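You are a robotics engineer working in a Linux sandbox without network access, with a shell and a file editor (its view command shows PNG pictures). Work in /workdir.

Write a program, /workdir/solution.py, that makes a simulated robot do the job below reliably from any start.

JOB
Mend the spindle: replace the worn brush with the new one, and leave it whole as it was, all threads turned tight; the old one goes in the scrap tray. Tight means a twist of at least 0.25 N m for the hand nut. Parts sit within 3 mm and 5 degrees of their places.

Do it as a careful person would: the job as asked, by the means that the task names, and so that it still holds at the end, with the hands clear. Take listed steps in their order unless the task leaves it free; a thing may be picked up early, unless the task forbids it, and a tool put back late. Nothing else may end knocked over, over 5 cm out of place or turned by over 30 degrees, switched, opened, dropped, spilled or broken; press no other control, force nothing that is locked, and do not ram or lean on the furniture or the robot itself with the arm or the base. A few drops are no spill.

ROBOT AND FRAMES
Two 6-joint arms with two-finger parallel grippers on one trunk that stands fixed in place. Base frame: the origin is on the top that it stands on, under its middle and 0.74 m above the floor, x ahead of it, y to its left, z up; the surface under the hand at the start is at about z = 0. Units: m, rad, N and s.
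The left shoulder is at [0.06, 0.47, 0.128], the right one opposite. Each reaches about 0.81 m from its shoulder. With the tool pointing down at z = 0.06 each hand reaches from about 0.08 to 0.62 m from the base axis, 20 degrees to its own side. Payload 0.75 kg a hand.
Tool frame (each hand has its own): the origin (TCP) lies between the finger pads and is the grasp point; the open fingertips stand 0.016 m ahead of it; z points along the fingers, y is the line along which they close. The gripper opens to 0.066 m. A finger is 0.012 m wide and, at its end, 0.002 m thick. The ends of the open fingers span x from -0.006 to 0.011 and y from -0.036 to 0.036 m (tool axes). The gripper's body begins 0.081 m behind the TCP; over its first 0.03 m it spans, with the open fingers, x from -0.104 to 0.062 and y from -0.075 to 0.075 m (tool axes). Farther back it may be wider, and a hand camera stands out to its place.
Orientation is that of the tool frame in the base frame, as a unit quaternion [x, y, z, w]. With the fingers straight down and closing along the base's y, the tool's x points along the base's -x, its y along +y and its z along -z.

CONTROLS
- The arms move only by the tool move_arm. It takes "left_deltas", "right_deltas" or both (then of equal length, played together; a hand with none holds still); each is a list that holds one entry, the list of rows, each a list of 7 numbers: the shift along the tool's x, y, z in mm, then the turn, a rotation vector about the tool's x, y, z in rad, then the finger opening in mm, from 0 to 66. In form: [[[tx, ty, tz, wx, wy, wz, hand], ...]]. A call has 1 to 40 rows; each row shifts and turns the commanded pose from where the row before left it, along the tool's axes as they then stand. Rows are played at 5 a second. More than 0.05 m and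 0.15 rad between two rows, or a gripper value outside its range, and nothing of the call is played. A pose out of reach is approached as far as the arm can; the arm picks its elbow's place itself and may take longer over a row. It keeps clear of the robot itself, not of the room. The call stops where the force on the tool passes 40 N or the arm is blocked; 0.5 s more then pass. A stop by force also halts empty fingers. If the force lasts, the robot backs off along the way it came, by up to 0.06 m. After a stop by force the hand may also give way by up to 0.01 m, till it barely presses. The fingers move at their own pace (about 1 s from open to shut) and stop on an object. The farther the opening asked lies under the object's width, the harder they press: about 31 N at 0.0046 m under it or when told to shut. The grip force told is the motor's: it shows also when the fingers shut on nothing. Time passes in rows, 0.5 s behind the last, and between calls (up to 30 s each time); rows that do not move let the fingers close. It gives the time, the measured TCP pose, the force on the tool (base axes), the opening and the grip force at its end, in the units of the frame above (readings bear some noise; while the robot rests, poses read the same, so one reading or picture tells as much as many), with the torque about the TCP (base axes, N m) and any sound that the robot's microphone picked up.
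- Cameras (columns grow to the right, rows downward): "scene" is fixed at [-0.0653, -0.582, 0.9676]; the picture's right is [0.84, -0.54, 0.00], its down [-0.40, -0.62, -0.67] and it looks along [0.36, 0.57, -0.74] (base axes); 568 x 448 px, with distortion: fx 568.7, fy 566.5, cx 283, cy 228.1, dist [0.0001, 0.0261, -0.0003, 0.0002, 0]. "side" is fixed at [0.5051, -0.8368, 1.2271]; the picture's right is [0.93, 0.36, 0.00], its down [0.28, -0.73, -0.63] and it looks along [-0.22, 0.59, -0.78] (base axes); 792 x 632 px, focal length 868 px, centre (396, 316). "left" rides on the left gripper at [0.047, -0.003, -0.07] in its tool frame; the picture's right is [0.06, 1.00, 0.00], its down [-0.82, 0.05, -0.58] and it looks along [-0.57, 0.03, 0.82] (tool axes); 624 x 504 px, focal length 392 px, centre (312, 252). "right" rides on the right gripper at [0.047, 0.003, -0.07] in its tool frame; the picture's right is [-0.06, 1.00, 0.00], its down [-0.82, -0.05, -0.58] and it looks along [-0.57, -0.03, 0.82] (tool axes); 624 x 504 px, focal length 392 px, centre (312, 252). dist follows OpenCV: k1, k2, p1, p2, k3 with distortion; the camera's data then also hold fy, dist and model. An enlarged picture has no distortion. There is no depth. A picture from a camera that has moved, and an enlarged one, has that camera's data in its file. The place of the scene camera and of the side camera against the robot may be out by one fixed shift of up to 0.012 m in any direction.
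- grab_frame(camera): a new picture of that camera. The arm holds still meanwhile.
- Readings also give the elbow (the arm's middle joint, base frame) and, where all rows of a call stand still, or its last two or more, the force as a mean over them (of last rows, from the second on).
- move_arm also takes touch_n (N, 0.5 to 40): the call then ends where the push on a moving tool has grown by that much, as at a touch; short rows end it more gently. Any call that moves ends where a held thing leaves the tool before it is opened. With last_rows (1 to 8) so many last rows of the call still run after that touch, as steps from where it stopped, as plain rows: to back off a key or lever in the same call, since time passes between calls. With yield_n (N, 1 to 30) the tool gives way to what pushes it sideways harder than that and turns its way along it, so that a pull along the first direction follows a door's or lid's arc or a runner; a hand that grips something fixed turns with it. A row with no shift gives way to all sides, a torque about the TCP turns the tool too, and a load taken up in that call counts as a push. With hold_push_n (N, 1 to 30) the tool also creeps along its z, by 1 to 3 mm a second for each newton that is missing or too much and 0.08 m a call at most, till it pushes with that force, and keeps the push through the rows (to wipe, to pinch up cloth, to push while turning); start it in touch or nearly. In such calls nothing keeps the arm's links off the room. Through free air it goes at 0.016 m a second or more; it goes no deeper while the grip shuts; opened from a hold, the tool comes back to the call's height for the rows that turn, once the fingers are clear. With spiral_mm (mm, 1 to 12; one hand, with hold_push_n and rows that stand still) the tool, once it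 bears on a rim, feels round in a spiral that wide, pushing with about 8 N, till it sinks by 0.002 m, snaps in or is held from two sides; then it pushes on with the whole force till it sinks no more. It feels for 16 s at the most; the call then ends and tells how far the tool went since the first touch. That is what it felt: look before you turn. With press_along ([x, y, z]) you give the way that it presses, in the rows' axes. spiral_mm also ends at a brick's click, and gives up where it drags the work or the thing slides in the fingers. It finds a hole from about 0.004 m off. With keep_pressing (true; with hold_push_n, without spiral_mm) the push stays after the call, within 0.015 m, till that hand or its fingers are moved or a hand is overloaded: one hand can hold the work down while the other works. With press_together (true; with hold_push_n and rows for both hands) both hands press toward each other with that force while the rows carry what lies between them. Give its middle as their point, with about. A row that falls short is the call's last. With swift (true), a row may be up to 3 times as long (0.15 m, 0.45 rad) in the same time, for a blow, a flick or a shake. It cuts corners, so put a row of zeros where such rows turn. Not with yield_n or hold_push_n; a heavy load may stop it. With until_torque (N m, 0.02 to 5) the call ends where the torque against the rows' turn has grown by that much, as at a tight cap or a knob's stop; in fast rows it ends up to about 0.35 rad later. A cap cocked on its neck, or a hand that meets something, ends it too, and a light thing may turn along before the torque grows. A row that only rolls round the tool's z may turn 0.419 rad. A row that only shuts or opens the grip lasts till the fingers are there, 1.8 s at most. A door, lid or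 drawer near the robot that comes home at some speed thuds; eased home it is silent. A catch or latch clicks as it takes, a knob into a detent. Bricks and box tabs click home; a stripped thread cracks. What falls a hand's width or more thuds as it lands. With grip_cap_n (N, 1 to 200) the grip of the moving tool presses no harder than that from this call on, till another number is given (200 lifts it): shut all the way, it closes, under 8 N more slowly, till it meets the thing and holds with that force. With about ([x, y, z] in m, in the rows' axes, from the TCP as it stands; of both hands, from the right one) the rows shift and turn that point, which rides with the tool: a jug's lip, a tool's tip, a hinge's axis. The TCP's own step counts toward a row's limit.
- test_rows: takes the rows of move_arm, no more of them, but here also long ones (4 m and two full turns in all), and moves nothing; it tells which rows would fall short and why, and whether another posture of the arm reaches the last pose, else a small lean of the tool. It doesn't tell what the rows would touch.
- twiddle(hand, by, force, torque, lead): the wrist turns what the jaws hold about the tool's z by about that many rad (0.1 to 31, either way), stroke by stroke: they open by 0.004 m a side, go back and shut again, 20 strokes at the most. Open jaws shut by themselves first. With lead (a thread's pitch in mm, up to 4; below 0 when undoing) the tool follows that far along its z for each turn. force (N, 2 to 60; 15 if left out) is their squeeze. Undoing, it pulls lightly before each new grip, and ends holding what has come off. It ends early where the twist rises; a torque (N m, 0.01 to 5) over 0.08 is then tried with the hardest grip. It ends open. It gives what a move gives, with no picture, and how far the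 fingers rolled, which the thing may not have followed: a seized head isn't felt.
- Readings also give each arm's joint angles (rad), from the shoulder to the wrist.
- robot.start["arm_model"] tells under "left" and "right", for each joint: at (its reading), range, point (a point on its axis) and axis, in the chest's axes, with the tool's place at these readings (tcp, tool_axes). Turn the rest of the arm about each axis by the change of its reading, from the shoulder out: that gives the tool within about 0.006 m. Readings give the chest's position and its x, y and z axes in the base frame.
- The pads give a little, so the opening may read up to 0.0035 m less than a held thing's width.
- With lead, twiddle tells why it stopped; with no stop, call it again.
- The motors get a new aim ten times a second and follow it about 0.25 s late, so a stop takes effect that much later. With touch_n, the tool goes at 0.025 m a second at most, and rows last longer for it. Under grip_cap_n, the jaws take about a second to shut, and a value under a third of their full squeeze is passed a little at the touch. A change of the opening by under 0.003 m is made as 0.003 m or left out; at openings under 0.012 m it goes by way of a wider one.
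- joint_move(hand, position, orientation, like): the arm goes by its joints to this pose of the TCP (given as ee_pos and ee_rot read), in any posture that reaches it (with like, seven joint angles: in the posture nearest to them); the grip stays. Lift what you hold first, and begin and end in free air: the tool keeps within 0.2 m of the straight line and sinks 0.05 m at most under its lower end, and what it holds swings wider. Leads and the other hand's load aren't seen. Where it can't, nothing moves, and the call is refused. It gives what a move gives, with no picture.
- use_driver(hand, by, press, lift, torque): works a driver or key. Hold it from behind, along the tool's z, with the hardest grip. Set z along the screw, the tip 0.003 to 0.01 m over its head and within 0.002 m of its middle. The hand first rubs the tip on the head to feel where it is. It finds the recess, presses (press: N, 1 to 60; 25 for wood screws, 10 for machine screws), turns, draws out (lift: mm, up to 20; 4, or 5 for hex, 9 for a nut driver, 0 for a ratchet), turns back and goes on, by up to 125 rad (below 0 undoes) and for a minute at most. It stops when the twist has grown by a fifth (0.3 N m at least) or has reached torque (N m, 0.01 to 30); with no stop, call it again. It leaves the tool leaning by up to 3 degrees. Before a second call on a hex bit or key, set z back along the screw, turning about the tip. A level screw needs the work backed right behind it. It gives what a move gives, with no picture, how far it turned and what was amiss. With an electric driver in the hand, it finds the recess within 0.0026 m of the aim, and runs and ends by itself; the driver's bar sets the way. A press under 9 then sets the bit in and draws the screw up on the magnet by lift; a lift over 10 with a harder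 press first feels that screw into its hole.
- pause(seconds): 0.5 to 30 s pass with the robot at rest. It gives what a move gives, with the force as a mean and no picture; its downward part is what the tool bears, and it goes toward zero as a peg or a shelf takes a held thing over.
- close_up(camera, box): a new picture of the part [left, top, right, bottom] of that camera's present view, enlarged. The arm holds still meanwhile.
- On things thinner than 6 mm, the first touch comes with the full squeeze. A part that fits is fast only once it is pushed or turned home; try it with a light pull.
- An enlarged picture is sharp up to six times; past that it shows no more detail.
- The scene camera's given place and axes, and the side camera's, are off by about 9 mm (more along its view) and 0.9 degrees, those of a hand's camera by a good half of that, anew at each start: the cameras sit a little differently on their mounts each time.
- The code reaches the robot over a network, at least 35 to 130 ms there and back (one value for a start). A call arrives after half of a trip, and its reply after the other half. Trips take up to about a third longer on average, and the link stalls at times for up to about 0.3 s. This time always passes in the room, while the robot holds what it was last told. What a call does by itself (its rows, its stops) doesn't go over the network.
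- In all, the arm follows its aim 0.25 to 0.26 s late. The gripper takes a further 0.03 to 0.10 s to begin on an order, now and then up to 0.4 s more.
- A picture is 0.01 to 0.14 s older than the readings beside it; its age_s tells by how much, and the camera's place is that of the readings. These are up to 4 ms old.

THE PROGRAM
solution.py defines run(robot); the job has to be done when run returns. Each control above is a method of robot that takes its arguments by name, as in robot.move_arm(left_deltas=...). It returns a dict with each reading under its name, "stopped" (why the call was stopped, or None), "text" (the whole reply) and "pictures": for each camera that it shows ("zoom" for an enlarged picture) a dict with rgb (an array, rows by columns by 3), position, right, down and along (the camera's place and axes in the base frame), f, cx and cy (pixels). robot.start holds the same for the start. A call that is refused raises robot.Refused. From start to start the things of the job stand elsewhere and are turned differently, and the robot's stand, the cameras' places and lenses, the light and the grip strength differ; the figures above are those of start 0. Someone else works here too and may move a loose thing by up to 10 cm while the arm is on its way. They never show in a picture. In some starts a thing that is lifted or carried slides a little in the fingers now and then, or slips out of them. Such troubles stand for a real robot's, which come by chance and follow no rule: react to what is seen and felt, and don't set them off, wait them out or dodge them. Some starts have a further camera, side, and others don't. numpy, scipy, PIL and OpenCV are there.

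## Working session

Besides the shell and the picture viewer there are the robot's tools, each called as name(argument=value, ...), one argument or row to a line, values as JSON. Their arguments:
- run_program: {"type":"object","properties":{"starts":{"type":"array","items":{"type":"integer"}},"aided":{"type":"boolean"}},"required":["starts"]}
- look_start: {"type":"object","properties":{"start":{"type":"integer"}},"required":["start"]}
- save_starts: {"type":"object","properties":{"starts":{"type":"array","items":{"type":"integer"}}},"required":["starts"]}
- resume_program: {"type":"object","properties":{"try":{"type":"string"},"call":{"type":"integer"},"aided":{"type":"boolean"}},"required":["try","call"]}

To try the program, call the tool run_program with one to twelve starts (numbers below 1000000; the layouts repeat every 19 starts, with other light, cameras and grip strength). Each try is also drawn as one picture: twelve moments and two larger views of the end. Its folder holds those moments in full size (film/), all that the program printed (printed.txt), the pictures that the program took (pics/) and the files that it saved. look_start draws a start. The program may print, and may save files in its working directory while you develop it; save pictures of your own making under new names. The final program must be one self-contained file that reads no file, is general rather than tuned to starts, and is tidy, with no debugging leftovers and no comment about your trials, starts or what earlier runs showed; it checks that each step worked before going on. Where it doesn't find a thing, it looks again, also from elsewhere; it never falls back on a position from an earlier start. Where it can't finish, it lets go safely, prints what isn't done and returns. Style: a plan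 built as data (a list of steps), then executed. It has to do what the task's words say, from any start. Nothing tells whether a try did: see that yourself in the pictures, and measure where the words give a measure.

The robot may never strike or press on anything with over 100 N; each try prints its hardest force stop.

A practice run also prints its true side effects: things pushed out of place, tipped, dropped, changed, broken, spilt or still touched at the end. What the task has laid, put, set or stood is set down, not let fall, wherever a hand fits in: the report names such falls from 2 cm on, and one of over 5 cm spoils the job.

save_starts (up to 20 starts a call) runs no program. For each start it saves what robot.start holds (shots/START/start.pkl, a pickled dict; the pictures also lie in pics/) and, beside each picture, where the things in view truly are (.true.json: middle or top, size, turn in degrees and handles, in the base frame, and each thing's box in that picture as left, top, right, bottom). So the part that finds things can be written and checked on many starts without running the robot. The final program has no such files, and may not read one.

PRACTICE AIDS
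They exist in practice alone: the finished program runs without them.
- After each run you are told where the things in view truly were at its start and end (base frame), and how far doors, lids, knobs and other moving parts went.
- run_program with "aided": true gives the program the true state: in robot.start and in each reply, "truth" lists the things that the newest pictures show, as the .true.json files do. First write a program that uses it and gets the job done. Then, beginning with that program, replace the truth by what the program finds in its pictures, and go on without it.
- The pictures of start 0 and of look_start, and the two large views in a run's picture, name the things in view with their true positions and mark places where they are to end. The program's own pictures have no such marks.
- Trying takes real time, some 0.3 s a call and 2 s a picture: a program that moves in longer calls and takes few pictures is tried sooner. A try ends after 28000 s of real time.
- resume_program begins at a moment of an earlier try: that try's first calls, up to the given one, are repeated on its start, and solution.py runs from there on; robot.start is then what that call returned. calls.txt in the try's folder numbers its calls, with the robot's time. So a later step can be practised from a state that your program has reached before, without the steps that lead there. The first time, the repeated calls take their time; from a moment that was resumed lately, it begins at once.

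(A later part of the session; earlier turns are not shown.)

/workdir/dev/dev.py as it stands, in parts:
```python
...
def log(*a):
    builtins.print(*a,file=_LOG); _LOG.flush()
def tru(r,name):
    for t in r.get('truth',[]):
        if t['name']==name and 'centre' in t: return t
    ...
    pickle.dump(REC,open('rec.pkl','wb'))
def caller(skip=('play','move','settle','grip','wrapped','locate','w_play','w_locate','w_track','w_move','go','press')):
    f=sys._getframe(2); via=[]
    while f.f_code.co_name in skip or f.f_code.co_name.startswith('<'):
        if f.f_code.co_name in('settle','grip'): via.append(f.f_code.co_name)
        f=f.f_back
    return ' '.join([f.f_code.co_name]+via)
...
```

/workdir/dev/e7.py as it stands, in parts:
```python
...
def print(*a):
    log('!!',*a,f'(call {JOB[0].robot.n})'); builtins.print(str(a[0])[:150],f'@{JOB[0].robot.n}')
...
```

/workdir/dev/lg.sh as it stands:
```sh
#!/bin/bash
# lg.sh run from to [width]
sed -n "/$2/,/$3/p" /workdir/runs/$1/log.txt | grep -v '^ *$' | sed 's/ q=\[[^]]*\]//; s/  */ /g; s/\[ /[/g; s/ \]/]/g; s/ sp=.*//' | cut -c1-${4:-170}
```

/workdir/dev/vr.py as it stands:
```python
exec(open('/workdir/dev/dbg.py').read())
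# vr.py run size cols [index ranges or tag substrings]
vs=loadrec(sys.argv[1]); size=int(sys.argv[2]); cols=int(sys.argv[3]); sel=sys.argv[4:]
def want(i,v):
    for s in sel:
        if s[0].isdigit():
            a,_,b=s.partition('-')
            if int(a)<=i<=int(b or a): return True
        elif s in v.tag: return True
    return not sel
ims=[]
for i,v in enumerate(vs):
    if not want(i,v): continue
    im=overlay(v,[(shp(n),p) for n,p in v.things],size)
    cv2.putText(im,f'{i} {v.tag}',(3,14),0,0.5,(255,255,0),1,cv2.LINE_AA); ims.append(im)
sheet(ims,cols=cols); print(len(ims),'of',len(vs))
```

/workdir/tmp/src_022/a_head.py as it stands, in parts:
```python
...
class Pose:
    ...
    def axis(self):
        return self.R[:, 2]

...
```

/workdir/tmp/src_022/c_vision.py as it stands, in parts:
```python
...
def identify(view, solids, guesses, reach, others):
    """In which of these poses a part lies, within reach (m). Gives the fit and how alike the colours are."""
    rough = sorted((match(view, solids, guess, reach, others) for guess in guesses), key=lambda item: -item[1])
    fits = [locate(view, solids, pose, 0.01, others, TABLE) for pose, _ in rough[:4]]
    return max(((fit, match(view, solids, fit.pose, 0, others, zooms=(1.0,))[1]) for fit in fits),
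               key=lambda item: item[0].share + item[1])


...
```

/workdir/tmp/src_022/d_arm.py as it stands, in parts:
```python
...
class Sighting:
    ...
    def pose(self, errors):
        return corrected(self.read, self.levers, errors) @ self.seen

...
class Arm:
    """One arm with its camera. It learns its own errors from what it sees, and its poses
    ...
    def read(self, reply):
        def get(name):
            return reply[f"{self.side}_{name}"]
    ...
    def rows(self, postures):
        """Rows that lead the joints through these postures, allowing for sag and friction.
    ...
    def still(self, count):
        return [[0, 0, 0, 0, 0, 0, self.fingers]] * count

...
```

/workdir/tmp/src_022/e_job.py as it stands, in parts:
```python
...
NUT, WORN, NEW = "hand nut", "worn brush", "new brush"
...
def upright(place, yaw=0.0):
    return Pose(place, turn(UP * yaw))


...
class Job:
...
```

```bash
cd /workdir && dev/lg.sh 022_start38 "put on the new brush (call" "== 8" 190 | head -40; dev/lg.sh 022_start39 "put on the spacer (call" "== 9" 190 | head -40; grep -c identify runs/022_*/log.txt
```

```text
== 7 put on the new brush (call 176)
 GRIP new brush up=1 at [176. -150. 8.] axis [0. 0. 1.] -> right yaw-b 0.60 tilt 52 None
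 R travel t=338 p=[200. -245.5 107.4] F=[0. -0. 3.] Tz=0.15 o=65.9 miss [-1. 0.5 -0.9] 0.7
 #32 see_loose share=0.92 n=234 p=[173.5 -150.9 2.7] d=[-3. -0.6 -5.7] lean=[1.15 -0.29]
 R grasp t=340 p=[178.5 -153.7 60.5] F=[-1. -2. 0.] Tz=0.20 o=65.9 miss [0.2 0.8 1.5] 0.9
 R grasp t=341 p=[178.6 -153.4 43.7] F=[0. -0. 2.] Tz=0.11 o=65.9 miss [0.2 1.1 -0.2] 0.6
 R grasp t=342 p=[177.4 -154.3 36.] F=[0. 0. 2.] Tz=-0.04 o=65.9 miss [-0.9 0.3 0.] 0.2
 R grasp settle t=343 p=[178.4 -155.3 33.4] F=[0. -0. 2.] Tz=0.02 o=65.9 miss [0.1 -0.8 -0.5] 0.2
 R close_on grip t=344 p=[177. -155.8 33.] F=[-1. -0. 2.] Tz=0.01 o=0.0 
 R close_on grip t=346 p=[177.7 -155.5 33.3] F=[0. 0. 1.] Tz=0.03 o=65.9 
!! Trying to put on the new brush: the fingers did not close on the new brush. (call 184)
 R regain t=348 p=[177.4 -156.8 242.5] F=[0. 0. -3.] Tz=-0.12 o=65.9 miss [-0.3 -1.3 0.5] 0.5
 R travel t=351 p=[129.4 -280.9 330.] F=[-1. -2. -4.] Tz=0.02 o=65.9 miss [0.9 1.3 0.] 0.5
 R travel t=354 p=[126.5 -157.7 300.5] F=[-1. -3. -2.] Tz=-0.03 o=65.9 miss [0.4 -0.2 0.5] 0.3
 #33 identify share=0.85 n=193 p=[145.9 -61.4 7.7] d=[-1.3 -3. 7.2] lean=[0.33 -0.48]
 #34 identify share=1.00 n=46 p=[146.5 -59.6 33.7] d=[2.7 12.6 -32.6] lean=[-0.2 -1.61]
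 #35 identify like=0.77 up=1.00 share=0.85 n=193 p=[145.9 -61.4 7.7] d=[-1. -1.8 7.7] lean=[0.33 -0.48]
 GRIP new brush up=1 at [145. -62. 6.] axis [0. 0. 1.] -> right yaw-b 0.30 tilt 52 None
 R travel t=360 p=[156.5 -158. 106.5] F=[0. 0. 2.] Tz=0.11 o=65.9 miss [1.8 2.4 0.2] 0.4
 #36 see_loose share=0.93 n=235 p=[145.9 -64.4 -1.5] d=[0.4 -2.3 -7.8] lean=[0.33 0.25]
 R grasp t=362 p=[146.9 -66.8 58.8] F=[-1. -4. 1.] Tz=0.14 o=65.9 miss [0.2 0.4 1.1] 0.4
 R grasp t=363 p=[147.1 -66.4 43.6] F=[-0. 1. 2.] Tz=-0.06 o=65.9 miss [0.3 0.7 0.9] 0.3
 R grasp t=364 p=[146.7 -67.5 34.1] F=[0. 0. 2.] Tz=-0.01 o=65.9 miss [-0.1 -0.3 -0.5] 0.3
 R grasp settle t=365 p=[146.5 -67.9 31.5] F=[-1. -1. 2.] Tz=-0.04 o=65.9 miss [-0.3 -0.7 -1.2] 0.3
 R close_on grip t=366 p=[145.3 -67.3 32.] F=[-0. -1. 1.] Tz=0.02 o=34.4 
 R take_from_table* t=367 p=[144.6 -63.7 38.4] F=[2. -0. -4.] Tz=0.08 o=34.4 miss [-0.3 -0.4 -1.] 0.1
 R travel*@S t=371 p=[1.4 -2.8 203.4] F=[-3. -7. -3.] Tz=0.07 o=34.4 miss [1.5 -1.7 -1.6] 0.6
 #37 see_held share=0.92 n=181 p=[280.4 204.2 201.2] d=[1. 5.4 -2.2] lean=[0.19 0.72]
 R enters*@S t=372 p=[3.1 -0.3 194.2] F=[5. 12. 1.] Tz=-0.01 o=34.4 miss [2.9 -0.1 1.2] 0.8
 R enters*@S t=373 p=[-0.9 0.3 188.8] F=[4. 13. 2.] Tz=-0.01 o=34.4 miss [-0.9 0.4 -0.2] 0.3
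 R enters*@S t=374 p=[-1.1 -0. 188.1] F=[0. 1. -3.] Tz=0.01 o=34.4 miss [-0.9 0.2 3.1] 0.2
 R enters*@S t=375 p=[-1.2 0.1 183.] F=[5. 9. 1.] Tz=0.00 o=34.4 miss [-1. 0.3 1.] 0.2
 R enters*@S t=376 p=[-0.6 -0.3 170.1] F=[4. 11. 1.] Tz=0.01 o=34.4 miss [-0.4 0.1 -1.9] 0.2
 R bear_down*@S t=381 p=[1.1 0.3 124.5] F=[3. 7. 1.] Tz=0.04 o=34.4 
 R bear_down*@S t=385 p=[1. 0.9 89.1] F=[-0. -1. 2.] Tz=0.08 o=34.4 
 R bear_down*@S t=390 p=[1.3 0.8 70.8] F=[-1. -4. 3.] Tz=0.05 o=34.4 
 R bear_down*@S t=393 p=[1.6 0.6 53.1] F=[-1. -3. 3.] Tz=0.05 o=34.4 
 R bear_down*@S t=394 p=[1.8 1. 52.8] F=[-3. -11. 5.] Tz=0.04 o=34.4 
 R thread_onto_shaft*@S t=397 p=[1.9 2.4 40.3] F=[-1. -5. 6.] Tz=-0.07 o=34.4 stopped in row 3 (right hand): it sank and bears again, or is held from two sides; the commanded pose is now the
 the right tool went since the first touch: [-0.0001, 0.0, -0.0126] | stopped in row 3 (right hand): it sank and bears again, or is held from two sides; the commanded pose is now the measure
== 8 put on the spacer (call 207)
 GRIP spacer up=1 at [517. 673. 0.] axis [-0.01 0.01 1.] -> left yaw-b -0.45 tilt 42 None
 R travel t=388 p=[121.2 -279. 329.4] F=[0. 0. -2.] Tz=0.01 o=65.9 miss [0.3 0.5 -0.6] 0.3
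 L travel t=392 p=[430.1 674.1 104.2] F=[1. 1. 3.] Tz=-0.11 o=65.9 miss [0.1 -1.6 4.2] 0.4
 #37 see_loose share=0.92 n=151 p=[513.8 672.8 -1.6] d=[-3. -0.1 -1.6] lean=[-0.24 0.77]
 L grasp t=394 p=[510.2 675.1 42.5] F=[-5. -3. 1.] Tz=-0.08 o=65.9 miss [0.2 1.2 -1.4] 0.3
 L grasp t=395 p=[510. 675.6 29.2] F=[1. 1. 2.] Tz=-0.09 o=65.9 miss [-0.1 1.7 0.4] 0.2
 L grasp t=396 p=[509.7 673.8 21.] F=[0. 0. 1.] Tz=-0.08 o=65.9 miss [-0.3 -0.1 0.1] 0.2
 L grasp settle t=397 p=[510.4 673.6 19.2] F=[0. 0. 2.] Tz=-0.08 o=65.9 miss [0.4 -0.2 0.4] 0.2
 L close_on grip t=398 p=[510.1 672.5 18.] F=[0. 0. 1.] Tz=-0.07 o=0.0 
 L close_on grip t=400 p=[509.6 672.4 17.6] F=[0. 1. 1.] Tz=-0.08 o=65.9 
!! Trying to put on the spacer: the fingers did not close on the spacer. (call 216)
 L regain t=402 p=[506.9 673.5 244.9] F=[-0. 1. -3.] Tz=0.05 o=65.9 miss [-2.6 1.1 2.9] 0.6
 L travel t=406 p=[243.9 552. 324.9] F=[1. 1. -2.] Tz=0.00 o=65.9 miss [1.3 0.8 -5.1] 0.5
 L travel t=409 p=[478.5 632.1 298.9] F=[-5. -2. -4.] Tz=-0.04 o=65.9 miss [-1.1 0. -1.1] 0.7
 #38 identify share=0.95 n=157 p=[585.1 672.4 7.1] d=[-2.5 -0.9 6.] lean=[-0.98 -0.19]
 #39 identify share=0.43 n=59 p=[593.8 676.3 -11.4] d=[-3.6 -1.4 2.7] lean=[48.96 20.11]
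 #40 identify share=0.43 n=60 p=[605.8 681.2 -16.7] d=[-5.2 -2. -1.5] lean=[-48.82 -20.53]
 #41 identify share=0.29 n=44 p=[598.6 686.2 -3.1] d=[-9.6 -1.2 12.2] lean=[-22.33 -51.65]
 #42 identify like=0.85 up=1.00 share=0.95 n=157 p=[585.1 672.4 7.1] d=[-0.1 -0.4 7.1] lean=[-0.98 -0.19]
 GRIP spacer up=1 at [584. 672. 5.] axis [0. 0. 1.] -> left yaw-b -0.45 tilt 42 None
 L travel t=416 p=[502.1 680.1 107.2] F=[1. 2. 2.] Tz=-0.13 o=65.9 miss [4.2 0.7 1.7] 0.5
 #43 see_loose share=0.90 n=148 p=[586.4 674.6 -1.4] d=[1.9 2.4 -6.9] lean=[-0.13 0.4]
 L grasp t=418 p=[581.3 674.5 41.8] F=[-5. -2. 1.] Tz=0.04 o=65.9 miss [-1.2 -0.7 -1.5] 0.3
 L grasp t=419 p=[583.1 673.1 29.1] F=[-2. -2. 1.] Tz=-0.11 o=65.9 miss [0.6 -2.2 0.8] 0.4
 L grasp t=420 p=[583.8 676.7 22.2] F=[0. 1. 2.] Tz=-0.12 o=65.9 miss [1.4 1.4 1.9] 0.5
 L grasp settle t=421 p=[582.6 676.1 18.4] F=[0. 0. 2.] Tz=0.06 o=65.9 miss [0.1 0.9 0.1] 0.3
 L close_on grip t=423 p=[581.5 675.5 17.6] F=[-1. -1. 2.] Tz=0.06 o=39.1 
 L take_from_table* t=424 p=[586. 676.9 35.6] F=[0. -0. -5.] Tz=0.12 o=39.1 miss [-0.4 1.7 -3.6] 0.6
 L travel*@S t=434 p=[0.4 1.9 206.9] F=[-1. 1. 0.] Tz=-0.07 o=39.1 miss [0.3 2.1 1.9] 0.3
 #44 see_held share=0.96 n=126 p=[231.9 150.8 204.7] d=[1.9 -2. -2.3] lean=[-0.2 0.45]
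 L enters*@S t=435 p=[2.3 0.8 193.9] F=[-0. 0. 0.] Tz=0.07 o=39.1 miss [2.3 0.8 1.] 0.4
 L enters*@S t=436 p=[-0.3 -0.4 187.9] F=[-0. -1. 0.] Tz=0.03 o=39.1 miss [-0.4 -0.4 -1.1] 0.3
 L enters*@S t=437 p=[-0.5 -0.6 184.] F=[0. -0. 2.] Tz=0.05 o=39.1 miss [-0.6 -0.6 -1.] 0.1
 L enters*@S t=438 p=[-0.9 -0.6 182.2] F=[0. -0. 1.] Tz=0.07 o=39.1 miss [-1. -0.6 0.2] 0.4
 L enters*@S t=439 p=[1.2 -1.2 174.6] F=[1. -3. 2.] Tz=0.06 o=39.1 miss [0.9 -0.9 2.5] 0.6
 L bear_down*@S t=443 p=[1.8 -1.3 150.1] F=[1. -3. 2.] Tz=0.09 o=39.1 
 L bear_down*@S t=448 p=[1.9 -1.3 127.8] F=[1. -3. 2.] Tz=0.06 o=39.1 
 L bear_down*@S t=452 p=[2. -1.3 103.7] F=[1. -2. 2.] Tz=0.10 o=39.1 
 L bear_down*@S t=455 p=[2. -1. 85.6] F=[0. -1. 2.] Tz=0.10 o=39.1 
runs/022_start38/log.txt:6
runs/022_start39/log.txt:8
runs/022_start40/log.txt:3
runs/022_start41/log.txt:3
runs/022_start42/log.txt:3
runs/022_start43/log.txt:3
runs/022_start44/log.txt:3
runs/022_start45/log.txt:3
runs/022_start46/log.txt:3
runs/022_start47/log.txt:3
runs/022_start48/log.txt:9
runs/022_start49/log.txt:3
```

```bash
cd /workdir && python3 - <<'E'
import re
p='src/c_vision.py'; s=open(p).read()
s=s.replace('''    """In which of these poses a part lies, within reach (m). Gives the fit and how alike the colours are."""''','''    """In which of these poses a part lies, within reach (m); in doubt, upright.
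    Gives the fit and how alike the colours are."""''')
s=s.replace("key=lambda item: item[0].share + item[1])","key=lambda item: item[0].share + item[1] + 0.06 * item[0].pose.axis[2])")
open(p,'w').write(s)
E
cat > dev/e10.py <<'E'

# chaos: drop held parts at random moments
RNG=[None]; CH=dict(left=None,count=0)
PROB={NUT:0.6,'spacer':0.4,'clamp flange':0.35,'cotton mop':0.2,'felt disc':0.2,WORN:0.3,NEW:0.3}; MAXDROPS=5
def truth_of(job,name):
    for cam in ('scene','side','left','right'):
        try: t=tru(job.robot.grab_frame(camera=cam),name)
        except job.robot.Refused: continue
        if t: return [round(v*1000) for v in t['centre']],t.get('tilt')
_c0=Job.close_on
def c_close(job,arm,name,pose,tilt):
    _c0(job,arm,name,pose,tilt)
    if RNG[0] is None: RNG[0]=np.random.default_rng(int(abs(job.robot.start['left_ee_pos'][0]*1e4+job.robot.start['right_ee_pos'][2]*1e6))+SEED)
    f=sys._getframe(2).f_code.co_name
    if sys._getframe(1).f_code.co_name=='regrip': return
    again=CH.get('last')==name; CH['last']=None
    CH['left']=int(RNG[0].integers(2,50)) if RNG[0].random()<PROB[name] and CH['count']<MAXDROPS and not again and not (name==NUT and 'tighten' in [x.name for x in traceback.extract_stack()]) else None
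Job.close_on=c_close
_p1=Arm.play
def c_play(self,rows,**o):
    J=JOB[0]; stack=[x.name for x in traceback.extract_stack()]
    if J and J.hand is self and CH['left'] is not None and not o and ('travel' in stack or 'draw_off' in stack or 'take_from_table' in stack) and 'go' in stack:
        k=CH['left']; CH['left']-=len(rows)
        if CH['left']<0:
            CH['left']=None; CH['count']+=1; CH['last']=J.part
            w=J.width*1000+7
            _p1(self,[list(r) for r in rows[:max(0,k-2)]]+[list(r[:6])+[w] for r in rows[max(0,k-2):k+1]]+[[0]*6+[w]]*2)
            at=np.round(J.underside*1000); _p1(self,self.still(1)); J.robot.pause(seconds=1.5)
            msg=f'DROP {J.part} at {at} -> {truth_of(J,J.part)}'; log(msg); builtins.print(msg)
            return 'slipped'
    return _p1(self,rows,**o)
Arm.play=c_play
SEED=0
E
sed -i "s/'w_move','go','press')/'w_move','go','press','c_play')/" dev/dev.py
dev/mk.sh dev/e7.py dev/e10.py && grep -o '"tilt": [^,]*' shots/3/pics/*true.json | head -3; ls shots/3/pics; python3 -c "
import json;print(json.load(open('shots/3/pics/000_scene.true.json'))[:2])"
```

```text
shots/3/pics/000_left.true.json:"tilt": 0
shots/3/pics/000_left.true.json:"tilt": 0
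shots/3/pics/000_left.true.json:"tilt": 0
000_left.json
000_left.png
000_left.true.json
000_right.json
000_right.png
000_right.true.json
000_scene.json
000_scene.png
000_scene.true.json
000_side.json
000_side.png
000_side.true.jsonTraceback (most recent call last):
  File "<string>", line 2, in <module>
    import json;print(json.load(open('shots/3/pics/000_scene.true.json'))[:2])
                      ~~~~~~~~~~~~~~~~~~~~~~~~~~~~~~~~~~~~~~~~~~~~~~~~~~~^^^^
KeyError: slice(None, 2, None)
```

run_program(
  starts=[0,1,2,3,4,5,6,7,8,9,10,11],
  aided=true,
)

```text
start 0: the program ran to its end; ended at 790 s after 426 calls; force stops 0; side effects: none; picture: runs/023_start0/film.png
truly, at the start (base frame, m): new brush middle [0.178, -0.146, 0.016], turned 81.0 degrees; felt disc middle [0.28, 0.2, 0.1], turned -90.0 degrees; cotton mop middle [0.28, 0.2, 0.131], turned -90.0 degrees; clamp flange middle [0.28, 0.2, 0.155], turned -90.0 degrees; hand nut middle [0.28, 0.2, 0.174], turned -90.0 degrees; worn brush middle [0.28, 0.2, 0.056], turned -90.0 degrees; scrap tray top [0.44, -0.175, 0.004], turned -90.0 degrees; leaflet middle [0.546, 0.352, 0.133], turned -78.0 degrees
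truly, at the end (base frame, m): new brush middle [0.28, 0.201, 0.056], turned 47.0 degrees; felt disc middle [0.28, 0.2, 0.101], turned -89.0 degrees; cotton mop middle [0.28, 0.2, 0.131], turned -89.0 degrees; clamp flange middle [0.28, 0.2, 0.155], turned -88.0 degrees; hand nut middle [0.28, 0.2, 0.174], turned -57.0 degrees; worn brush middle [0.449, -0.163, 0.02], turned -101.0 degrees; scrap tray top [0.44, -0.175, 0.004], turned -90.0 degrees; leaflet middle [0.546, 0.352, 0.133], turned -78.0 degrees
DROP hand nut at [297. 410.  97.] -> ([294, 417, 11], 0)
Trying to take off the hand nut: the hand nut slipped out of the fingers. @89
DROP spacer at [277. 198. 175.] -> ([280, 201, 78], 0)
Trying to take off the spacer: the spacer slipped out of the fingers. @170
DROP new brush at [253.  92. 203.] -> ([228, 8, 27], 13)
Trying to put on the new brush: the new brush slipped out of the fingers. @222
The spindle is mended. @426

start 1: the program ran to its end; ended at 877 s after 471 calls; force stops 0; side effects: none; picture: runs/023_start1/film.png
truly, at the start (base frame, m): new brush middle [0.124, -0.074, 0.016], turned 75.0 degrees; felt disc middle [0.23, 0.15, 0.1], turned -90.0 degrees; cotton mop middle [0.23, 0.15, 0.131], turned -90.0 degrees; clamp flange middle [0.23, 0.15, 0.155], turned -90.0 degrees; hand nut middle [0.23, 0.15, 0.174], turned -90.0 degrees; worn brush middle [0.23, 0.15, 0.056], turned -90.0 degrees; scrap tray top [0.39, -0.225, 0.004], turned -90.0 degrees; leaflet middle [0.491, 0.306, 0.133], turned -71.0 degrees; scrap tray middle [0.39, -0.225, 0.013], turned -90.0 degrees
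truly, at the end (base frame, m): new brush middle [0.23, 0.15, 0.056], turned 69.0 degrees; felt disc middle [0.23, 0.15, 0.101], turned -86.0 degrees; cotton mop middle [0.23, 0.15, 0.131], turned -88.0 degrees; clamp flange middle [0.23, 0.15, 0.155], turned 5.0 degrees; hand nut middle [0.23, 0.15, 0.174], turned 111.0 degrees; worn brush middle [0.392, -0.221, 0.02], turned -128.0 degrees; scrap tray top [0.39, -0.225, 0.004], turned -90.0 degrees; leaflet middle [0.491, 0.306, 0.133], turned -71.0 degrees; scrap tray middle [0.39, -0.225, 0.013], turned -90.0 degrees
DROP hand nut at [290. 413. 227.] -> ([196, -74, 11], 180)
Trying to take off the hand nut: the hand nut slipped out of the fingers. @85
DROP clamp flange at [ 50. 200. 223.] -> ([97, 202, 9], 0)
Trying to take off the clamp flange: the clamp flange slipped out of the fingers. @164
DROP felt disc at [-101.  109.   43.] -> ([-101, 109, 16], 0)
Trying to take off the felt disc: the felt disc slipped out of the fingers. @215
DROP new brush at [130. -58. 199.] -> ([141, -83, 16], 0)
Trying to put on the new brush: the new brush slipped out of the fingers. @282
The spindle is mended. @471

start 2: the program ran to its end; ended at 807 s after 417 calls; force stops 0; side effects: none; picture: runs/023_start2/film.png
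truly, at the start (base frame, m): new brush middle [0.325, 0.06, 0.016], turned -37.0 degrees; felt disc middle [0.23, 0.2, 0.1], turned -90.0 degrees; cotton mop middle [0.23, 0.2, 0.131], turned -90.0 degrees; clamp flange middle [0.23, 0.2, 0.155], turned -90.0 degrees; hand nut middle [0.23, 0.2, 0.174], turned -90.0 degrees; worn brush middle [0.23, 0.2, 0.056], turned -90.0 degrees; scrap tray top [0.39, -0.175, 0.004], turned -90.0 degrees; leaflet middle [0.6, 0.108, 0.133], turned -88.0 degrees; scrap tray middle [0.39, -0.175, 0.013], turned -90.0 degrees
truly, at the end (base frame, m): new brush middle [0.23, 0.2, 0.056], turned -31.0 degrees; felt disc middle [0.23, 0.2, 0.1], turned -89.0 degrees; cotton mop middle [0.23, 0.2, 0.131], turned -88.0 degrees; clamp flange middle [0.23, 0.2, 0.155], turned -81.0 degrees; hand nut middle [0.23, 0.2, 0.174], turned -78.0 degrees; worn brush middle [0.394, -0.171, 0.02], turned -112.0 degrees; scrap tray top [0.39, -0.175, 0.004], turned -90.0 degrees; scrap tray middle [0.39, -0.175, 0.013], turned -90.0 degrees
DROP spacer at [439. 558.  98.] -> ([443, 559, 7], 0)
Trying to put on the spacer: the spacer slipped out of the fingers. @218
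DROP clamp flange at [231. 201. 210.] -> ([113, 245, 9], 0)
Trying to put on the clamp flange: the clamp flange slipped out of the fingers. @308
The spindle is mended. @417

start 3: the program ran to its end; ended at 931 s after 512 calls; force stops 0; side effects: none; picture: runs/023_start3/film.png
truly, at the start (base frame, m): new brush middle [0.285, -0.194, 0.016], turned 135.0 degrees; felt disc middle [0.28, 0.15, 0.1], turned -90.0 degrees; cotton mop middle [0.28, 0.15, 0.131], turned -90.0 degrees; clamp flange middle [0.28, 0.15, 0.155], turned -90.0 degrees; hand nut middle [0.28, 0.15, 0.174], turned -90.0 degrees; worn brush middle [0.28, 0.15, 0.056], turned -90.0 degrees; scrap tray top [0.316, -0.014, 0.004], turned -75.0 degrees; scrap tray middle [0.316, -0.014, 0.013], turned -75.0 degrees; leaflet middle [0.592, 0.16, 0.133], turned -96.0 degrees
truly, at the end (base frame, m): new brush middle [0.28, 0.151, 0.056], turned 153.0 degrees; felt disc middle [0.28, 0.15, 0.101], turned -82.0 degrees; cotton mop middle [0.28, 0.15, 0.131], turned -87.0 degrees; clamp flange middle [0.28, 0.149, 0.155], turned -81.0 degrees; hand nut middle [0.28, 0.15, 0.174], turned 117.0 degrees; worn brush middle [0.321, -0.007, 0.02], turned -133.0 degrees; scrap tray top [0.316, -0.014, 0.004], turned -75.0 degrees
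DROP hand nut at [258. 334. 227.] -> ([478, 170, 19], 90)
Trying to take off the hand nut: the hand nut slipped out of the fingers. @87
Trying to take off the hand nut: the hand nut can't be brought upright. @183
DROP hand nut at [355. 346. 129.] -> ([339, 336, 11], 0)
Trying to take off the hand nut: the hand nut slipped out of the fingers. @210
Trying to put on the felt disc: the fingers did not close on the felt disc. @373
The spindle is mended. @512

start 4: the program ran to its end; ended at 682 s after 362 calls; force stops 0; side effects: none; picture: runs/023_start4/film.png
truly, at the start (base frame, m): new brush middle [0.307, -0.217, 0.016], turned 39.0 degrees; felt disc middle [0.23, 0.2, 0.1], turned -90.0 degrees; cotton mop middle [0.23, 0.2, 0.131], turned -90.0 degrees; clamp flange middle [0.23, 0.2, 0.155], turned -90.0 degrees; hand nut middle [0.23, 0.2, 0.174], turned -90.0 degrees; worn brush middle [0.23, 0.2, 0.056], turned -90.0 degrees; scrap tray top [0.255, -0.008, 0.004], turned 147.0 degrees; leaflet middle [0.541, 0.092, 0.133], turned -102.0 degrees; scrap tray middle [0.255, -0.008, 0.013], turned 147.0 degrees
truly, at the end (base frame, m): new brush middle [0.23, 0.201, 0.056], turned 51.0 degrees; felt disc middle [0.23, 0.2, 0.101], turned -85.0 degrees; cotton mop middle [0.23, 0.2, 0.131], turned -88.0 degrees; clamp flange middle [0.23, 0.2, 0.155], turned -80.0 degrees; hand nut middle [0.23, 0.2, 0.174], turned -64.0 degrees; worn brush middle [0.257, -0.004, 0.02], turned -90.0 degrees; scrap tray top [0.255, -0.008, 0.004], turned 147.0 degrees; scrap tray middle [0.255, -0.008, 0.013], turned 147.0 degrees
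The spindle is mended. @362

start 5: the program ran to its end; ended at 280 s after 138 calls; force stops 0; side effects: none; picture: runs/023_start5/film.png
truly, at the start (base frame, m): new brush middle [0.212, 0.074, 0.016], turned -5.0 degrees; felt disc middle [0.28, 0.2, 0.1], turned -90.0 degrees; cotton mop middle [0.28, 0.2, 0.131], turned -90.0 degrees; clamp flange middle [0.28, 0.2, 0.155], turned -90.0 degrees; hand nut middle [0.28, 0.2, 0.174], turned -90.0 degrees; worn brush middle [0.28, 0.2, 0.056], turned -90.0 degrees; scrap tray top [0.254, -0.217, 0.004], turned -52.0 degrees; leaflet middle [0.586, 0.333, 0.133], turned -108.0 degrees; scrap tray middle [0.254, -0.217, 0.013], turned -52.0 degrees
truly, at the end (base frame, m): 
DROP clamp flange at [280. 370. 226.] -> None
Trying to take off the clamp flange: the clamp flange slipped out of the fingers. @108
Trying to take off the clamp flange: the clamp flange lies where the hands can't get hold of it. @113
Trying to take off the clamp flange: the clamp flange lies where the hands can't get hold of it. @119
Trying to take off the clamp flange: the clamp flange lies where the hands can't get hold of it. @124
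Trying to take off the clamp flange: the clamp flange lies where the hands can't get hold of it. @130
Trying to take off the clamp flange: the clamp flange lies where the hands can't get hold of it. @137
Not done: take off the clamp flange; take off the cotton mop; take off the felt disc; take off the spacer; put the worn brush in the scrap tray; put o @138

start 6: the program ran to its end; ended at 780 s after 414 calls; force stops 0; side effects: bf flange was dropped, not set down; bf felt was dropped, not set down; bf mop was dropped, not set down; picture: runs/023_start6/film.png
truly, at the start (base frame, m): new brush middle [0.257, -0.015, 0.016], turned -116.0 degrees; felt disc middle [0.28, 0.15, 0.1], turned -90.0 degrees; cotton mop middle [0.28, 0.15, 0.131], turned -90.0 degrees; clamp flange middle [0.28, 0.15, 0.155], turned -90.0 degrees; hand nut middle [0.28, 0.15, 0.174], turned -90.0 degrees; worn brush middle [0.28, 0.15, 0.056], turned -90.0 degrees; scrap tray top [0.31, -0.206, 0.004], turned 30.0 degrees; leaflet middle [0.503, 0.278, 0.133], turned -83.0 degrees; scrap tray middle [0.31, -0.206, 0.013], turned 30.0 degrees
truly, at the end (base frame, m): new brush middle [0.28, 0.15, 0.056], turned -114.0 degrees; felt disc middle [0.28, 0.15, 0.101], turned -128.0 degrees; cotton mop middle [0.231, 0.222, 0.045], turned -83.0 degrees; clamp flange middle [0.282, 0.557, 0.009], turned 3.0 degrees; hand nut middle [0.267, 0.358, 0.011], turned -140.0 degrees; worn brush middle [0.311, -0.2, 0.02], turned -113.0 degrees; scrap tray top [0.31, -0.206, 0.004], turned 30.0 degrees; scrap tray middle [0.31, -0.206, 0.013], turned 30.0 degrees; leaflet middle [0.503, 0.278, 0.133], turned -83.0 degrees
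DROP hand nut at [225. 295. 226.] -> ([206, 279, 11], 0)
Trying to take off the hand nut: the hand nut slipped out of the fingers. @88
DROP clamp flange at [285. 558.  70.] -> ([278, 558, 9], 0)
Trying to take off the clamp flange: the clamp flange slipped out of the fingers. @121
DROP felt disc at [297. 580. 206.] -> ([289, 507, 26], 12)
Trying to take off the felt disc: the felt disc slipped out of the fingers. @173
Trying to take off the spacer: the spacer slipped out of the fingers. @203
Trying to put on the spacer: the spacer slipped out of the fingers. @283
DROP cotton mop at [288. 155. 200.] -> ([231, 222, 45], 44)
Trying to put on the cotton mop: the cotton mop slipped out of the fingers. @368
Trying to put on the cotton mop: the cotton mop lies where the hands can't get hold of it. @378
Trying to put on the cotton mop: the cotton mop lies where the hands can't get hold of it. @387
Trying to put on the cotton mop: the cotton mop lies where the hands can't get hold of it. @396
Trying to put on the cotton mop: the cotton mop lies where the hands can't get hold of it. @405
Trying to put on the cotton mop: the cotton mop lies where the hands can't get hold of it. @414
Not done: put on the cotton mop; put on the clamp flange; start the hand nut on its thread; turn the hand nut tight; check the spindle and draw the ha @414

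start 7: the program ran to its end; ended at 1029 s after 559 calls; force stops 0; side effects: none; picture: runs/023_start7/film.png
truly, at the start (base frame, m): new brush middle [0.319, -0.258, 0.016], turned -3.0 degrees; felt disc middle [0.28, 0.1, 0.1], turned -90.0 degrees; cotton mop middle [0.28, 0.1, 0.131], turned -90.0 degrees; clamp flange middle [0.28, 0.1, 0.155], turned -90.0 degrees; hand nut middle [0.28, 0.1, 0.174], turned -90.0 degrees; worn brush middle [0.28, 0.1, 0.056], turned -90.0 degrees; scrap tray top [0.234, -0.073, 0.004], turned -137.0 degrees; scrap tray middle [0.234, -0.073, 0.013], turned -137.0 degrees; leaflet middle [0.544, -0.014, 0.133], turned -103.0 degrees
truly, at the end (base frame, m): new brush middle [0.279, 0.1, 0.056], turned 19.0 degrees; felt disc middle [0.28, 0.1, 0.101], turned -85.0 degrees; cotton mop middle [0.28, 0.1, 0.131], turned -90.0 degrees; clamp flange middle [0.28, 0.1, 0.155], turned -82.0 degrees; hand nut middle [0.28, 0.1, 0.174], turned -66.0 degrees; worn brush middle [0.237, -0.066, 0.02], turned -89.0 degrees; scrap tray top [0.234, -0.073, 0.004], turned -137.0 degrees; scrap tray middle [0.234, -0.073, 0.013], turned -137.0 degrees
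DROP hand nut at [240. 173. 216.] -> ([265, 289, 19], 90)
Trying to take off the hand nut: the hand nut slipped out of the fingers. @86
Trying to take off the hand nut: the hand nut slipped out of the fingers. @123
DROP hand nut at [240. 310.  40.] -> ([278, 348, 11], 180)
Trying to take off the hand nut: the hand nut slipped out of the fingers. @141
Trying to take off the hand nut: the hand nut slipped out of the fingers. @155
DROP hand nut at [339. 311. 212.] -> ([162, 198, 19], 90)
Trying to take off the hand nut: the hand nut slipped out of the fingers. @174
Trying to put on the spacer: the fingers did not close on the spacer. @334
DROP spacer at [280. 106. 213.] -> ([379, 148, 7], 0)
Trying to put on the spacer: the spacer slipped out of the fingers. @351
DROP hand nut at [223. 294. 229.] -> ([239, 306, 11], 0)
Trying to start the hand nut on its thread: the hand nut slipped out of the fingers. @493
The spindle is mended. @559

start 8: the program ran to its end; ended at 814 s after 447 calls; force stops 0; side effects: none; picture: runs/023_start8/film.png
truly, at the start (base frame, m): new brush middle [0.245, 0.022, 0.016], turned 102.0 degrees; felt disc middle [0.28, 0.15, 0.1], turned -90.0 degrees; cotton mop middle [0.28, 0.15, 0.131], turned -90.0 degrees; clamp flange middle [0.28, 0.15, 0.155], turned -90.0 degrees; hand nut middle [0.28, 0.15, 0.174], turned -90.0 degrees; worn brush middle [0.28, 0.15, 0.056], turned -90.0 degrees; scrap tray top [0.44, -0.225, 0.004], turned -90.0 degrees; leaflet middle [0.561, 0.117, 0.133], turned -95.0 degrees; scrap tray middle [0.44, -0.225, 0.013], turned -90.0 degrees
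truly, at the end (base frame, m): new brush middle [0.28, 0.15, 0.056], turned 72.0 degrees; felt disc middle [0.28, 0.15, 0.101], turned -89.0 degrees; cotton mop middle [0.28, 0.15, 0.131], turned -89.0 degrees; clamp flange middle [0.28, 0.15, 0.155], turned -89.0 degrees; hand nut middle [0.28, 0.15, 0.174], turned -60.0 degrees; worn brush middle [0.445, -0.224, 0.02], turned -118.0 degrees; scrap tray top [0.438, -0.204, 0.004], turned -90.0 degrees
DROP spacer at [288. 152. 139.] -> ([280, 150, 78], 0)
Trying to take off the spacer: the spacer slipped out of the fingers. @157
DROP spacer at [290. 155. 193.] -> ([181, 233, 7], 180)
Trying to put on the spacer: the spacer slipped out of the fingers. @261
DROP hand nut at [275. 360.  40.] -> ([266, 361, 11], 0)
Trying to start the hand nut on its thread: the hand nut slipped out of the fingers. @376
The spindle is mended. @447

start 9: the program ran to its end; ended at 597 s after 300 calls; force stops 0; side effects: bf worn was dropped, not set down; picture: runs/023_start9/film.png
truly, at the start (base frame, m): new brush middle [0.235, -0.048, 0.016], turned -58.0 degrees; felt disc middle [0.28, 0.15, 0.1], turned -90.0 degrees; cotton mop middle [0.28, 0.15, 0.131], turned -90.0 degrees; clamp flange middle [0.28, 0.15, 0.155], turned -90.0 degrees; hand nut middle [0.28, 0.15, 0.174], turned -90.0 degrees; worn brush middle [0.28, 0.15, 0.056], turned -90.0 degrees; scrap tray top [0.315, -0.267, 0.004], turned 39.0 degrees; leaflet middle [0.505, 0.173, 0.133], turned -108.0 degrees; scrap tray middle [0.315, -0.267, 0.013], turned 39.0 degrees
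truly, at the end (base frame, m): new brush middle [0.235, -0.048, 0.016], turned -58.0 degrees; spacer middle [0.386, 0.67, 0.007], turned -54.0 degrees; felt disc middle [0.396, 0.518, 0.016], turned -27.0 degrees; cotton mop middle [0.267, 0.575, 0.016], turned -8.0 degrees; clamp flange middle [0.293, 0.46, 0.009], turned -37.0 degrees; hand nut middle [0.275, 0.36, 0.011], turned 178.0 degrees; worn brush middle [0.237, 0.052, 0.024], turned -88.0 degrees; scrap tray top [0.315, -0.267, 0.004], turned 39.0 degrees; scrap tray middle [0.315, -0.267, 0.013], turned 39.0 degrees
DROP worn brush at [206. -44. 209.] -> ([237, 52, 24], 11)
Trying to put the worn brush in the scrap tray: the worn brush slipped out of the fingers. @170
Trying to put the worn brush in the scrap tray: the worn brush lies where the hands can't get hold of it. @191
Trying to put the worn brush in the scrap tray: the worn brush lies where the hands can't get hold of it. @218
Trying to put the worn brush in the scrap tray: the worn brush lies where the hands can't get hold of it. @245
Trying to put the worn brush in the scrap tray: the worn brush lies where the hands can't get hold of it. @272
Trying to put the worn brush in the scrap tray: the worn brush lies where the hands can't get hold of it. @299
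Not done: put the worn brush in the scrap tray; put on the new brush; put on the spacer; put on the felt disc; put on the cotton mop; put on the clamp @300

start 10: the program ran to its end; ended at 1013 s after 480 calls; force stops 0; side effects: none; picture: runs/023_start10/film.png
truly, at the start (base frame, m): new brush middle [0.215, -0.02, 0.016], turned -83.0 degrees; felt disc middle [0.18, 0.15, 0.1], turned -90.0 degrees; cotton mop middle [0.18, 0.15, 0.131], turned -90.0 degrees; clamp flange middle [0.18, 0.15, 0.155], turned -90.0 degrees; hand nut middle [0.18, 0.15, 0.174], turned -90.0 degrees; worn brush middle [0.18, 0.15, 0.056], turned -90.0 degrees; scrap tray top [0.143, -0.256, 0.004], turned -18.0 degrees; leaflet middle [0.509, 0.25, 0.133], turned -86.0 degrees; scrap tray middle [0.143, -0.256, 0.013], turned -18.0 degrees
truly, at the end (base frame, m): new brush middle [0.18, 0.151, 0.056], turned -53.0 degrees; spacer middle [0.143, 0.233, 0.019], turned 39.0 degrees; felt disc middle [0.389, 0.595, 0.016], turned -1.0 degrees; cotton mop middle [0.231, 0.634, 0.016], turned 22.0 degrees; clamp flange middle [0.289, 0.534, 0.009], turned -6.0 degrees; hand nut middle [0.268, 0.341, 0.011], turned 173.0 degrees; worn brush middle [0.145, -0.253, 0.02], turned -74.0 degrees; scrap tray top [0.143, -0.256, 0.004], turned -18.0 degrees; scrap tray middle [0.143, -0.256, 0.013], turned -18.0 degrees
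DROP spacer at [346. 737.  43.] -> None
Trying to take off the spacer: the spacer slipped out of the fingers. @161
DROP spacer at [172. 175. 217.] -> ([143, 233, 19], 90)
Trying to put on the spacer: the spacer slipped out of the fingers. @292
Trying to put on the spacer: the spacer was not found. @328
Trying to put on the spacer: the spacer was not found. @365
Trying to put on the spacer: the spacer was not found. @404
Trying to put on the spacer: the spacer was not found. @441
Trying to put on the spacer: the spacer was not found. @480
Not done: put on the spacer; put on the felt disc; put on the cotton mop; put on the clamp flange; start the hand nut on its thread; turn the hand nut @480

start 11: the program ran to its end; ended at 1005 s after 501 calls; force stops 0; side effects: none; picture: runs/023_start11/film.png
truly, at the start (base frame, m): new brush middle [0.257, -0.03, 0.016], turned 128.0 degrees; felt disc middle [0.28, 0.2, 0.1], turned -90.0 degrees; cotton mop middle [0.28, 0.2, 0.131], turned -90.0 degrees; clamp flange middle [0.28, 0.2, 0.155], turned -90.0 degrees; hand nut middle [0.28, 0.2, 0.174], turned -90.0 degrees; worn brush middle [0.28, 0.2, 0.056], turned -90.0 degrees; scrap tray top [0.44, -0.175, 0.004], turned -90.0 degrees; leaflet middle [0.509, 0.17, 0.133], turned -78.0 degrees
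truly, at the end (base frame, m): new brush middle [0.28, 0.201, 0.056], turned 127.0 degrees; felt disc middle [0.28, 0.2, 0.101], turned -89.0 degrees; cotton mop middle [0.28, 0.2, 0.131], turned -85.0 degrees; clamp flange middle [0.28, 0.2, 0.155], turned -145.0 degrees; hand nut middle [0.28, 0.2, 0.174], turned -102.0 degrees; worn brush middle [0.445, -0.17, 0.02], turned -93.0 degrees; scrap tray top [0.44, -0.175, 0.004], turned -90.0 degrees; leaflet middle [0.509, 0.17, 0.133], turned -78.0 degrees
DROP hand nut at [282. 387. 226.] -> ([272, 277, 11], 0)
Trying to take off the hand nut: the hand nut slipped out of the fingers. @88
DROP hand nut at [123. 243. 227.] -> ([178, 268, 11], 0)
Trying to take off the hand nut: the hand nut slipped out of the fingers. @128
Trying to take off the clamp flange: the clamp flange slipped out of the fingers. @172
DROP clamp flange at [236. 259. 223.] -> ([62, 297, 9], 0)
Trying to put on the clamp flange: the clamp flange slipped out of the fingers. @375
DROP hand nut at [300. 465.  98.] -> ([295, 466, 11], 0)
Trying to start the hand nut on its thread: the hand nut slipped out of the fingers. @423
Trying to start the hand nut on its thread: the fingers did not close on the hand nut. @437
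The spindle is mended. @501
```

```bash
cd /workdir && for s in 5 9; do echo "#### $s"; dev/lg.sh 023_start$s "DROP" "zzz" 170 | grep -v " travel\| regain" | head -24; done; python3 dev/vr.py 023_start5 400 4 identify >/dev/null; python3 - <<'E'
import cv2
a=cv2.imread('/workdir/tmp/a.jpg'); cv2.imwrite('/workdir/tmp/b.jpg',a[400:800])
E
```

```text
#### 5
DROP clamp flange at [280. 370. 226.] -> None miss [-20.7 -140.7 186.2] 34.2
!! Trying to take off the clamp flange: the clamp flange slipped out of the fingers. (call 108)
 #19 identify share=0.89 n=151 p=[229.6 293.1 19.6] d=[-0.1 0.2 2.8] lean=[0.2 -0.35]
 #20 identify share=0.74 n=97 p=[230.6 292.2 11.] d=[0.2 -0.2 11.] lean=[-7.24 7.15]
 #21 identify like=0.85 up=-1.00 share=0.89 n=151 p=[229.6 293.1 19.6] d=[-1.3 0.1 19.6] lean=[0.2 -0.35]
!! Trying to take off the clamp flange: the clamp flange lies where the hands can't get hold of it. (call 113)
 #22 identify share=0.88 n=149 p=[229.7 293. 19.6] d=[-0.2 0.6 2.9] lean=[0.11 -0.52]
 #23 identify share=0.80 n=105 p=[230.7 292.1 10.9] d=[0.2 0.1 11.1] lean=[-7.48 7.37]
 #24 identify like=0.84 up=0.98 share=0.80 n=105 p=[230.7 292.1 10.9] d=[-0.9 0.1 10.9] lean=[-7.48 7.37]
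 GRIP clamp flange up=1 at [231. 292. 11.] axis [-0.13 0.13 0.98] -> left yaw-b 1.05 tilt 52 52
 #25 see_loose share=0.43 n=114 p=[229.3 292.2 12.8] d=[-1.3 0.2 2.] lean=[0.29 -0.01]
 #26 identify share=0.98 n=175 p=[229.5 292.3 16.7] d=[-13.3 -3.2 6.9] lean=[-0.23 0.03]
 #27 identify share=0.42 n=113 p=[229.3 292.2 12.9] d=[-3.1 -1.2 -1.8] lean=[0.3 -0.01]
 #28 identify like=0.65 up=-1.00 share=0.98 n=175 p=[229.5 292.3 16.7] d=[-1.1 0.2 5.9] lean=[-0.23 0.03]
!! Trying to take off the clamp flange: the clamp flange lies where the hands can't get hold of it. (call 119)
 #29 identify share=0.88 n=149 p=[229.6 293. 19.5] d=[0. 0.5 2.9] lean=[0.19 -0.49]
 #30 identify share=0.76 n=100 p=[230.7 291.9 10.2] d=[0.5 -0. 10.4] lean=[-7.64 7.57]
 #31 identify like=0.85 up=-1.00 share=0.88 n=149 p=[229.6 293. 19.5] d=[-1.1 1.6 19.5] lean=[0.19 -0.49]
!! Trying to take off the clamp flange: the clamp flange lies where the hands can't get hold of it. (call 124)
 #32 identify share=0.88 n=150 p=[229.5 293. 19.4] d=[-0.2 0.9 2.6] lean=[0.27 -0.55]
 #33 identify share=0.80 n=105 p=[230.5 292.1 10.8] d=[0.2 0.5 10.8] lean=[-7.41 7.2]
 #34 identify like=0.84 up=0.98 share=0.80 n=105 p=[230.5 292.1 10.8] d=[-0.4 -0.1 10.8] lean=[-7.41 7.2]
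 GRIP clamp flange up=1 at [230. 292. 11.] axis [-0.13 0.13 0.98] -> left yaw-b 1.05 tilt 52 52
 #35 see_loose share=0.42 n=113 p=[229.3 292.4 13.1] d=[-1.2 0.3 2.3] lean=[0.27 -0.04]
#### 9
DROP worn brush at [206. -44. 209.] -> ([237, 52, 24], 11) miss [-106.7 214.6 145.1] 24.2
!! Trying to put the worn brush in the scrap tray: the worn brush slipped out of the fingers. (call 170)
 #31 identify share=0.00 n=0 p=[92.2 -403.3 85.3] d=[2.7 7.3 55.5] lean=[0. -0.]
 #32 identify share=0.00 n=0 p=[87.7 -409.6 22.9] d=[3.7 8.8 60.5] lean=[0. 0.]
 #33 identify like=0.65 up=1.00 share=0.00 n=0 p=[87.7 -409.6 22.9] d=[-0.4 3.1 22.9] lean=[0. 0.]
 #34 identify share=1.00 n=46 p=[258. 70.4 45.6] d=[0.6 5.4 17.] lean=[-3.29 -9.16]
 #35 identify share=0.92 n=196 p=[256.2 66.2 19.8] d=[-3.8 5.6 19.7] lean=[1.65 10.84]
 #36 identify like=0.62 up=-0.99 share=1.00 n=46 p=[258. 70.4 45.6] d=[-3.1 9.1 45.6] lean=[-3.29 -9.16]
!! Trying to put the worn brush in the scrap tray: the worn brush lies where the hands can't get hold of it. (call 191)
 #37 see_spindle share=0.29 n=82 p=[274.4 158.2 -1.3] d=[-0.6 5.2 -1.3] lean=[0.2 -2.9]
 #38 is_seated share=0.09 n=21 p=[274.8 152. 39.8] d=[-0.2 0.4 -0.2] lean=[-0.44 -0.44]
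 #39 identify share=0.14 n=33 p=[249.8 159.2 142.9] d=[-26.5 -17.6 6.1] lean=[9.74 -14.99]
 #40 identify share=0.53 n=23 p=[224.5 99.8 203.6] d=[-33.4 -75.2 46.4] lean=[-10.27 10.]
 #41 identify like=0.17 up=-0.97 share=0.53 n=23 p=[224.5 99.8 203.6] d=[-50.5 -53.1 42.6] lean=[-10.27 10.]
 #42 identify share=0.00 n=0 p=[300.4 221.7 -40.4] d=[15.5 44.2 -50.2] lean=[0. 0.]
 #43 identify share=0.00 n=0 p=[299.3 223.4 -9.] d=[15.3 44.4 -50.3] lean=[0. -0.]
 #44 identify like=0.64 up=1.00 share=0.00 n=0 p=[300.4 221.7 -40.4] d=[25.3 68.8 -80.6] lean=[0. 0.]
 #45 identify share=0.00 n=0 p=[90.1 -407.3 52.8] d=[4.2 9.3 60.2] lean=[0. -0.]
 #46 identify share=0.00 n=0 p=[87.2 -409.4 23.1] d=[2.8 9.7 60.2] lean=[0. 0.]
 #47 identify like=0.64 up=1.00 share=0.00 n=0 p=[87.2 -409.4 23.1] d=[-2.2 3. 23.1] lean=[0. 0.]
 #48 identify share=1.00 n=46 p=[258.1 69.9 43.8] d=[0.3 4.9 14.8] lean=[-1.51 -9.28]
 #49 identify share=0.91 n=194 p=[256. 66.4 19.7] d=[-4.3 5.8 19.2] lean=[1.72 10.77]
 #50 identify like=0.61 up=-0.99 share=1.00 n=46 p=[258.1 69.9 43.8] d=[-2.8 7.5 43.8] lean=[-1.51 -9.28]
!! Trying to put the worn brush in the scrap tray: the worn brush lies where the hands can't get hold of it. (call 218)
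```

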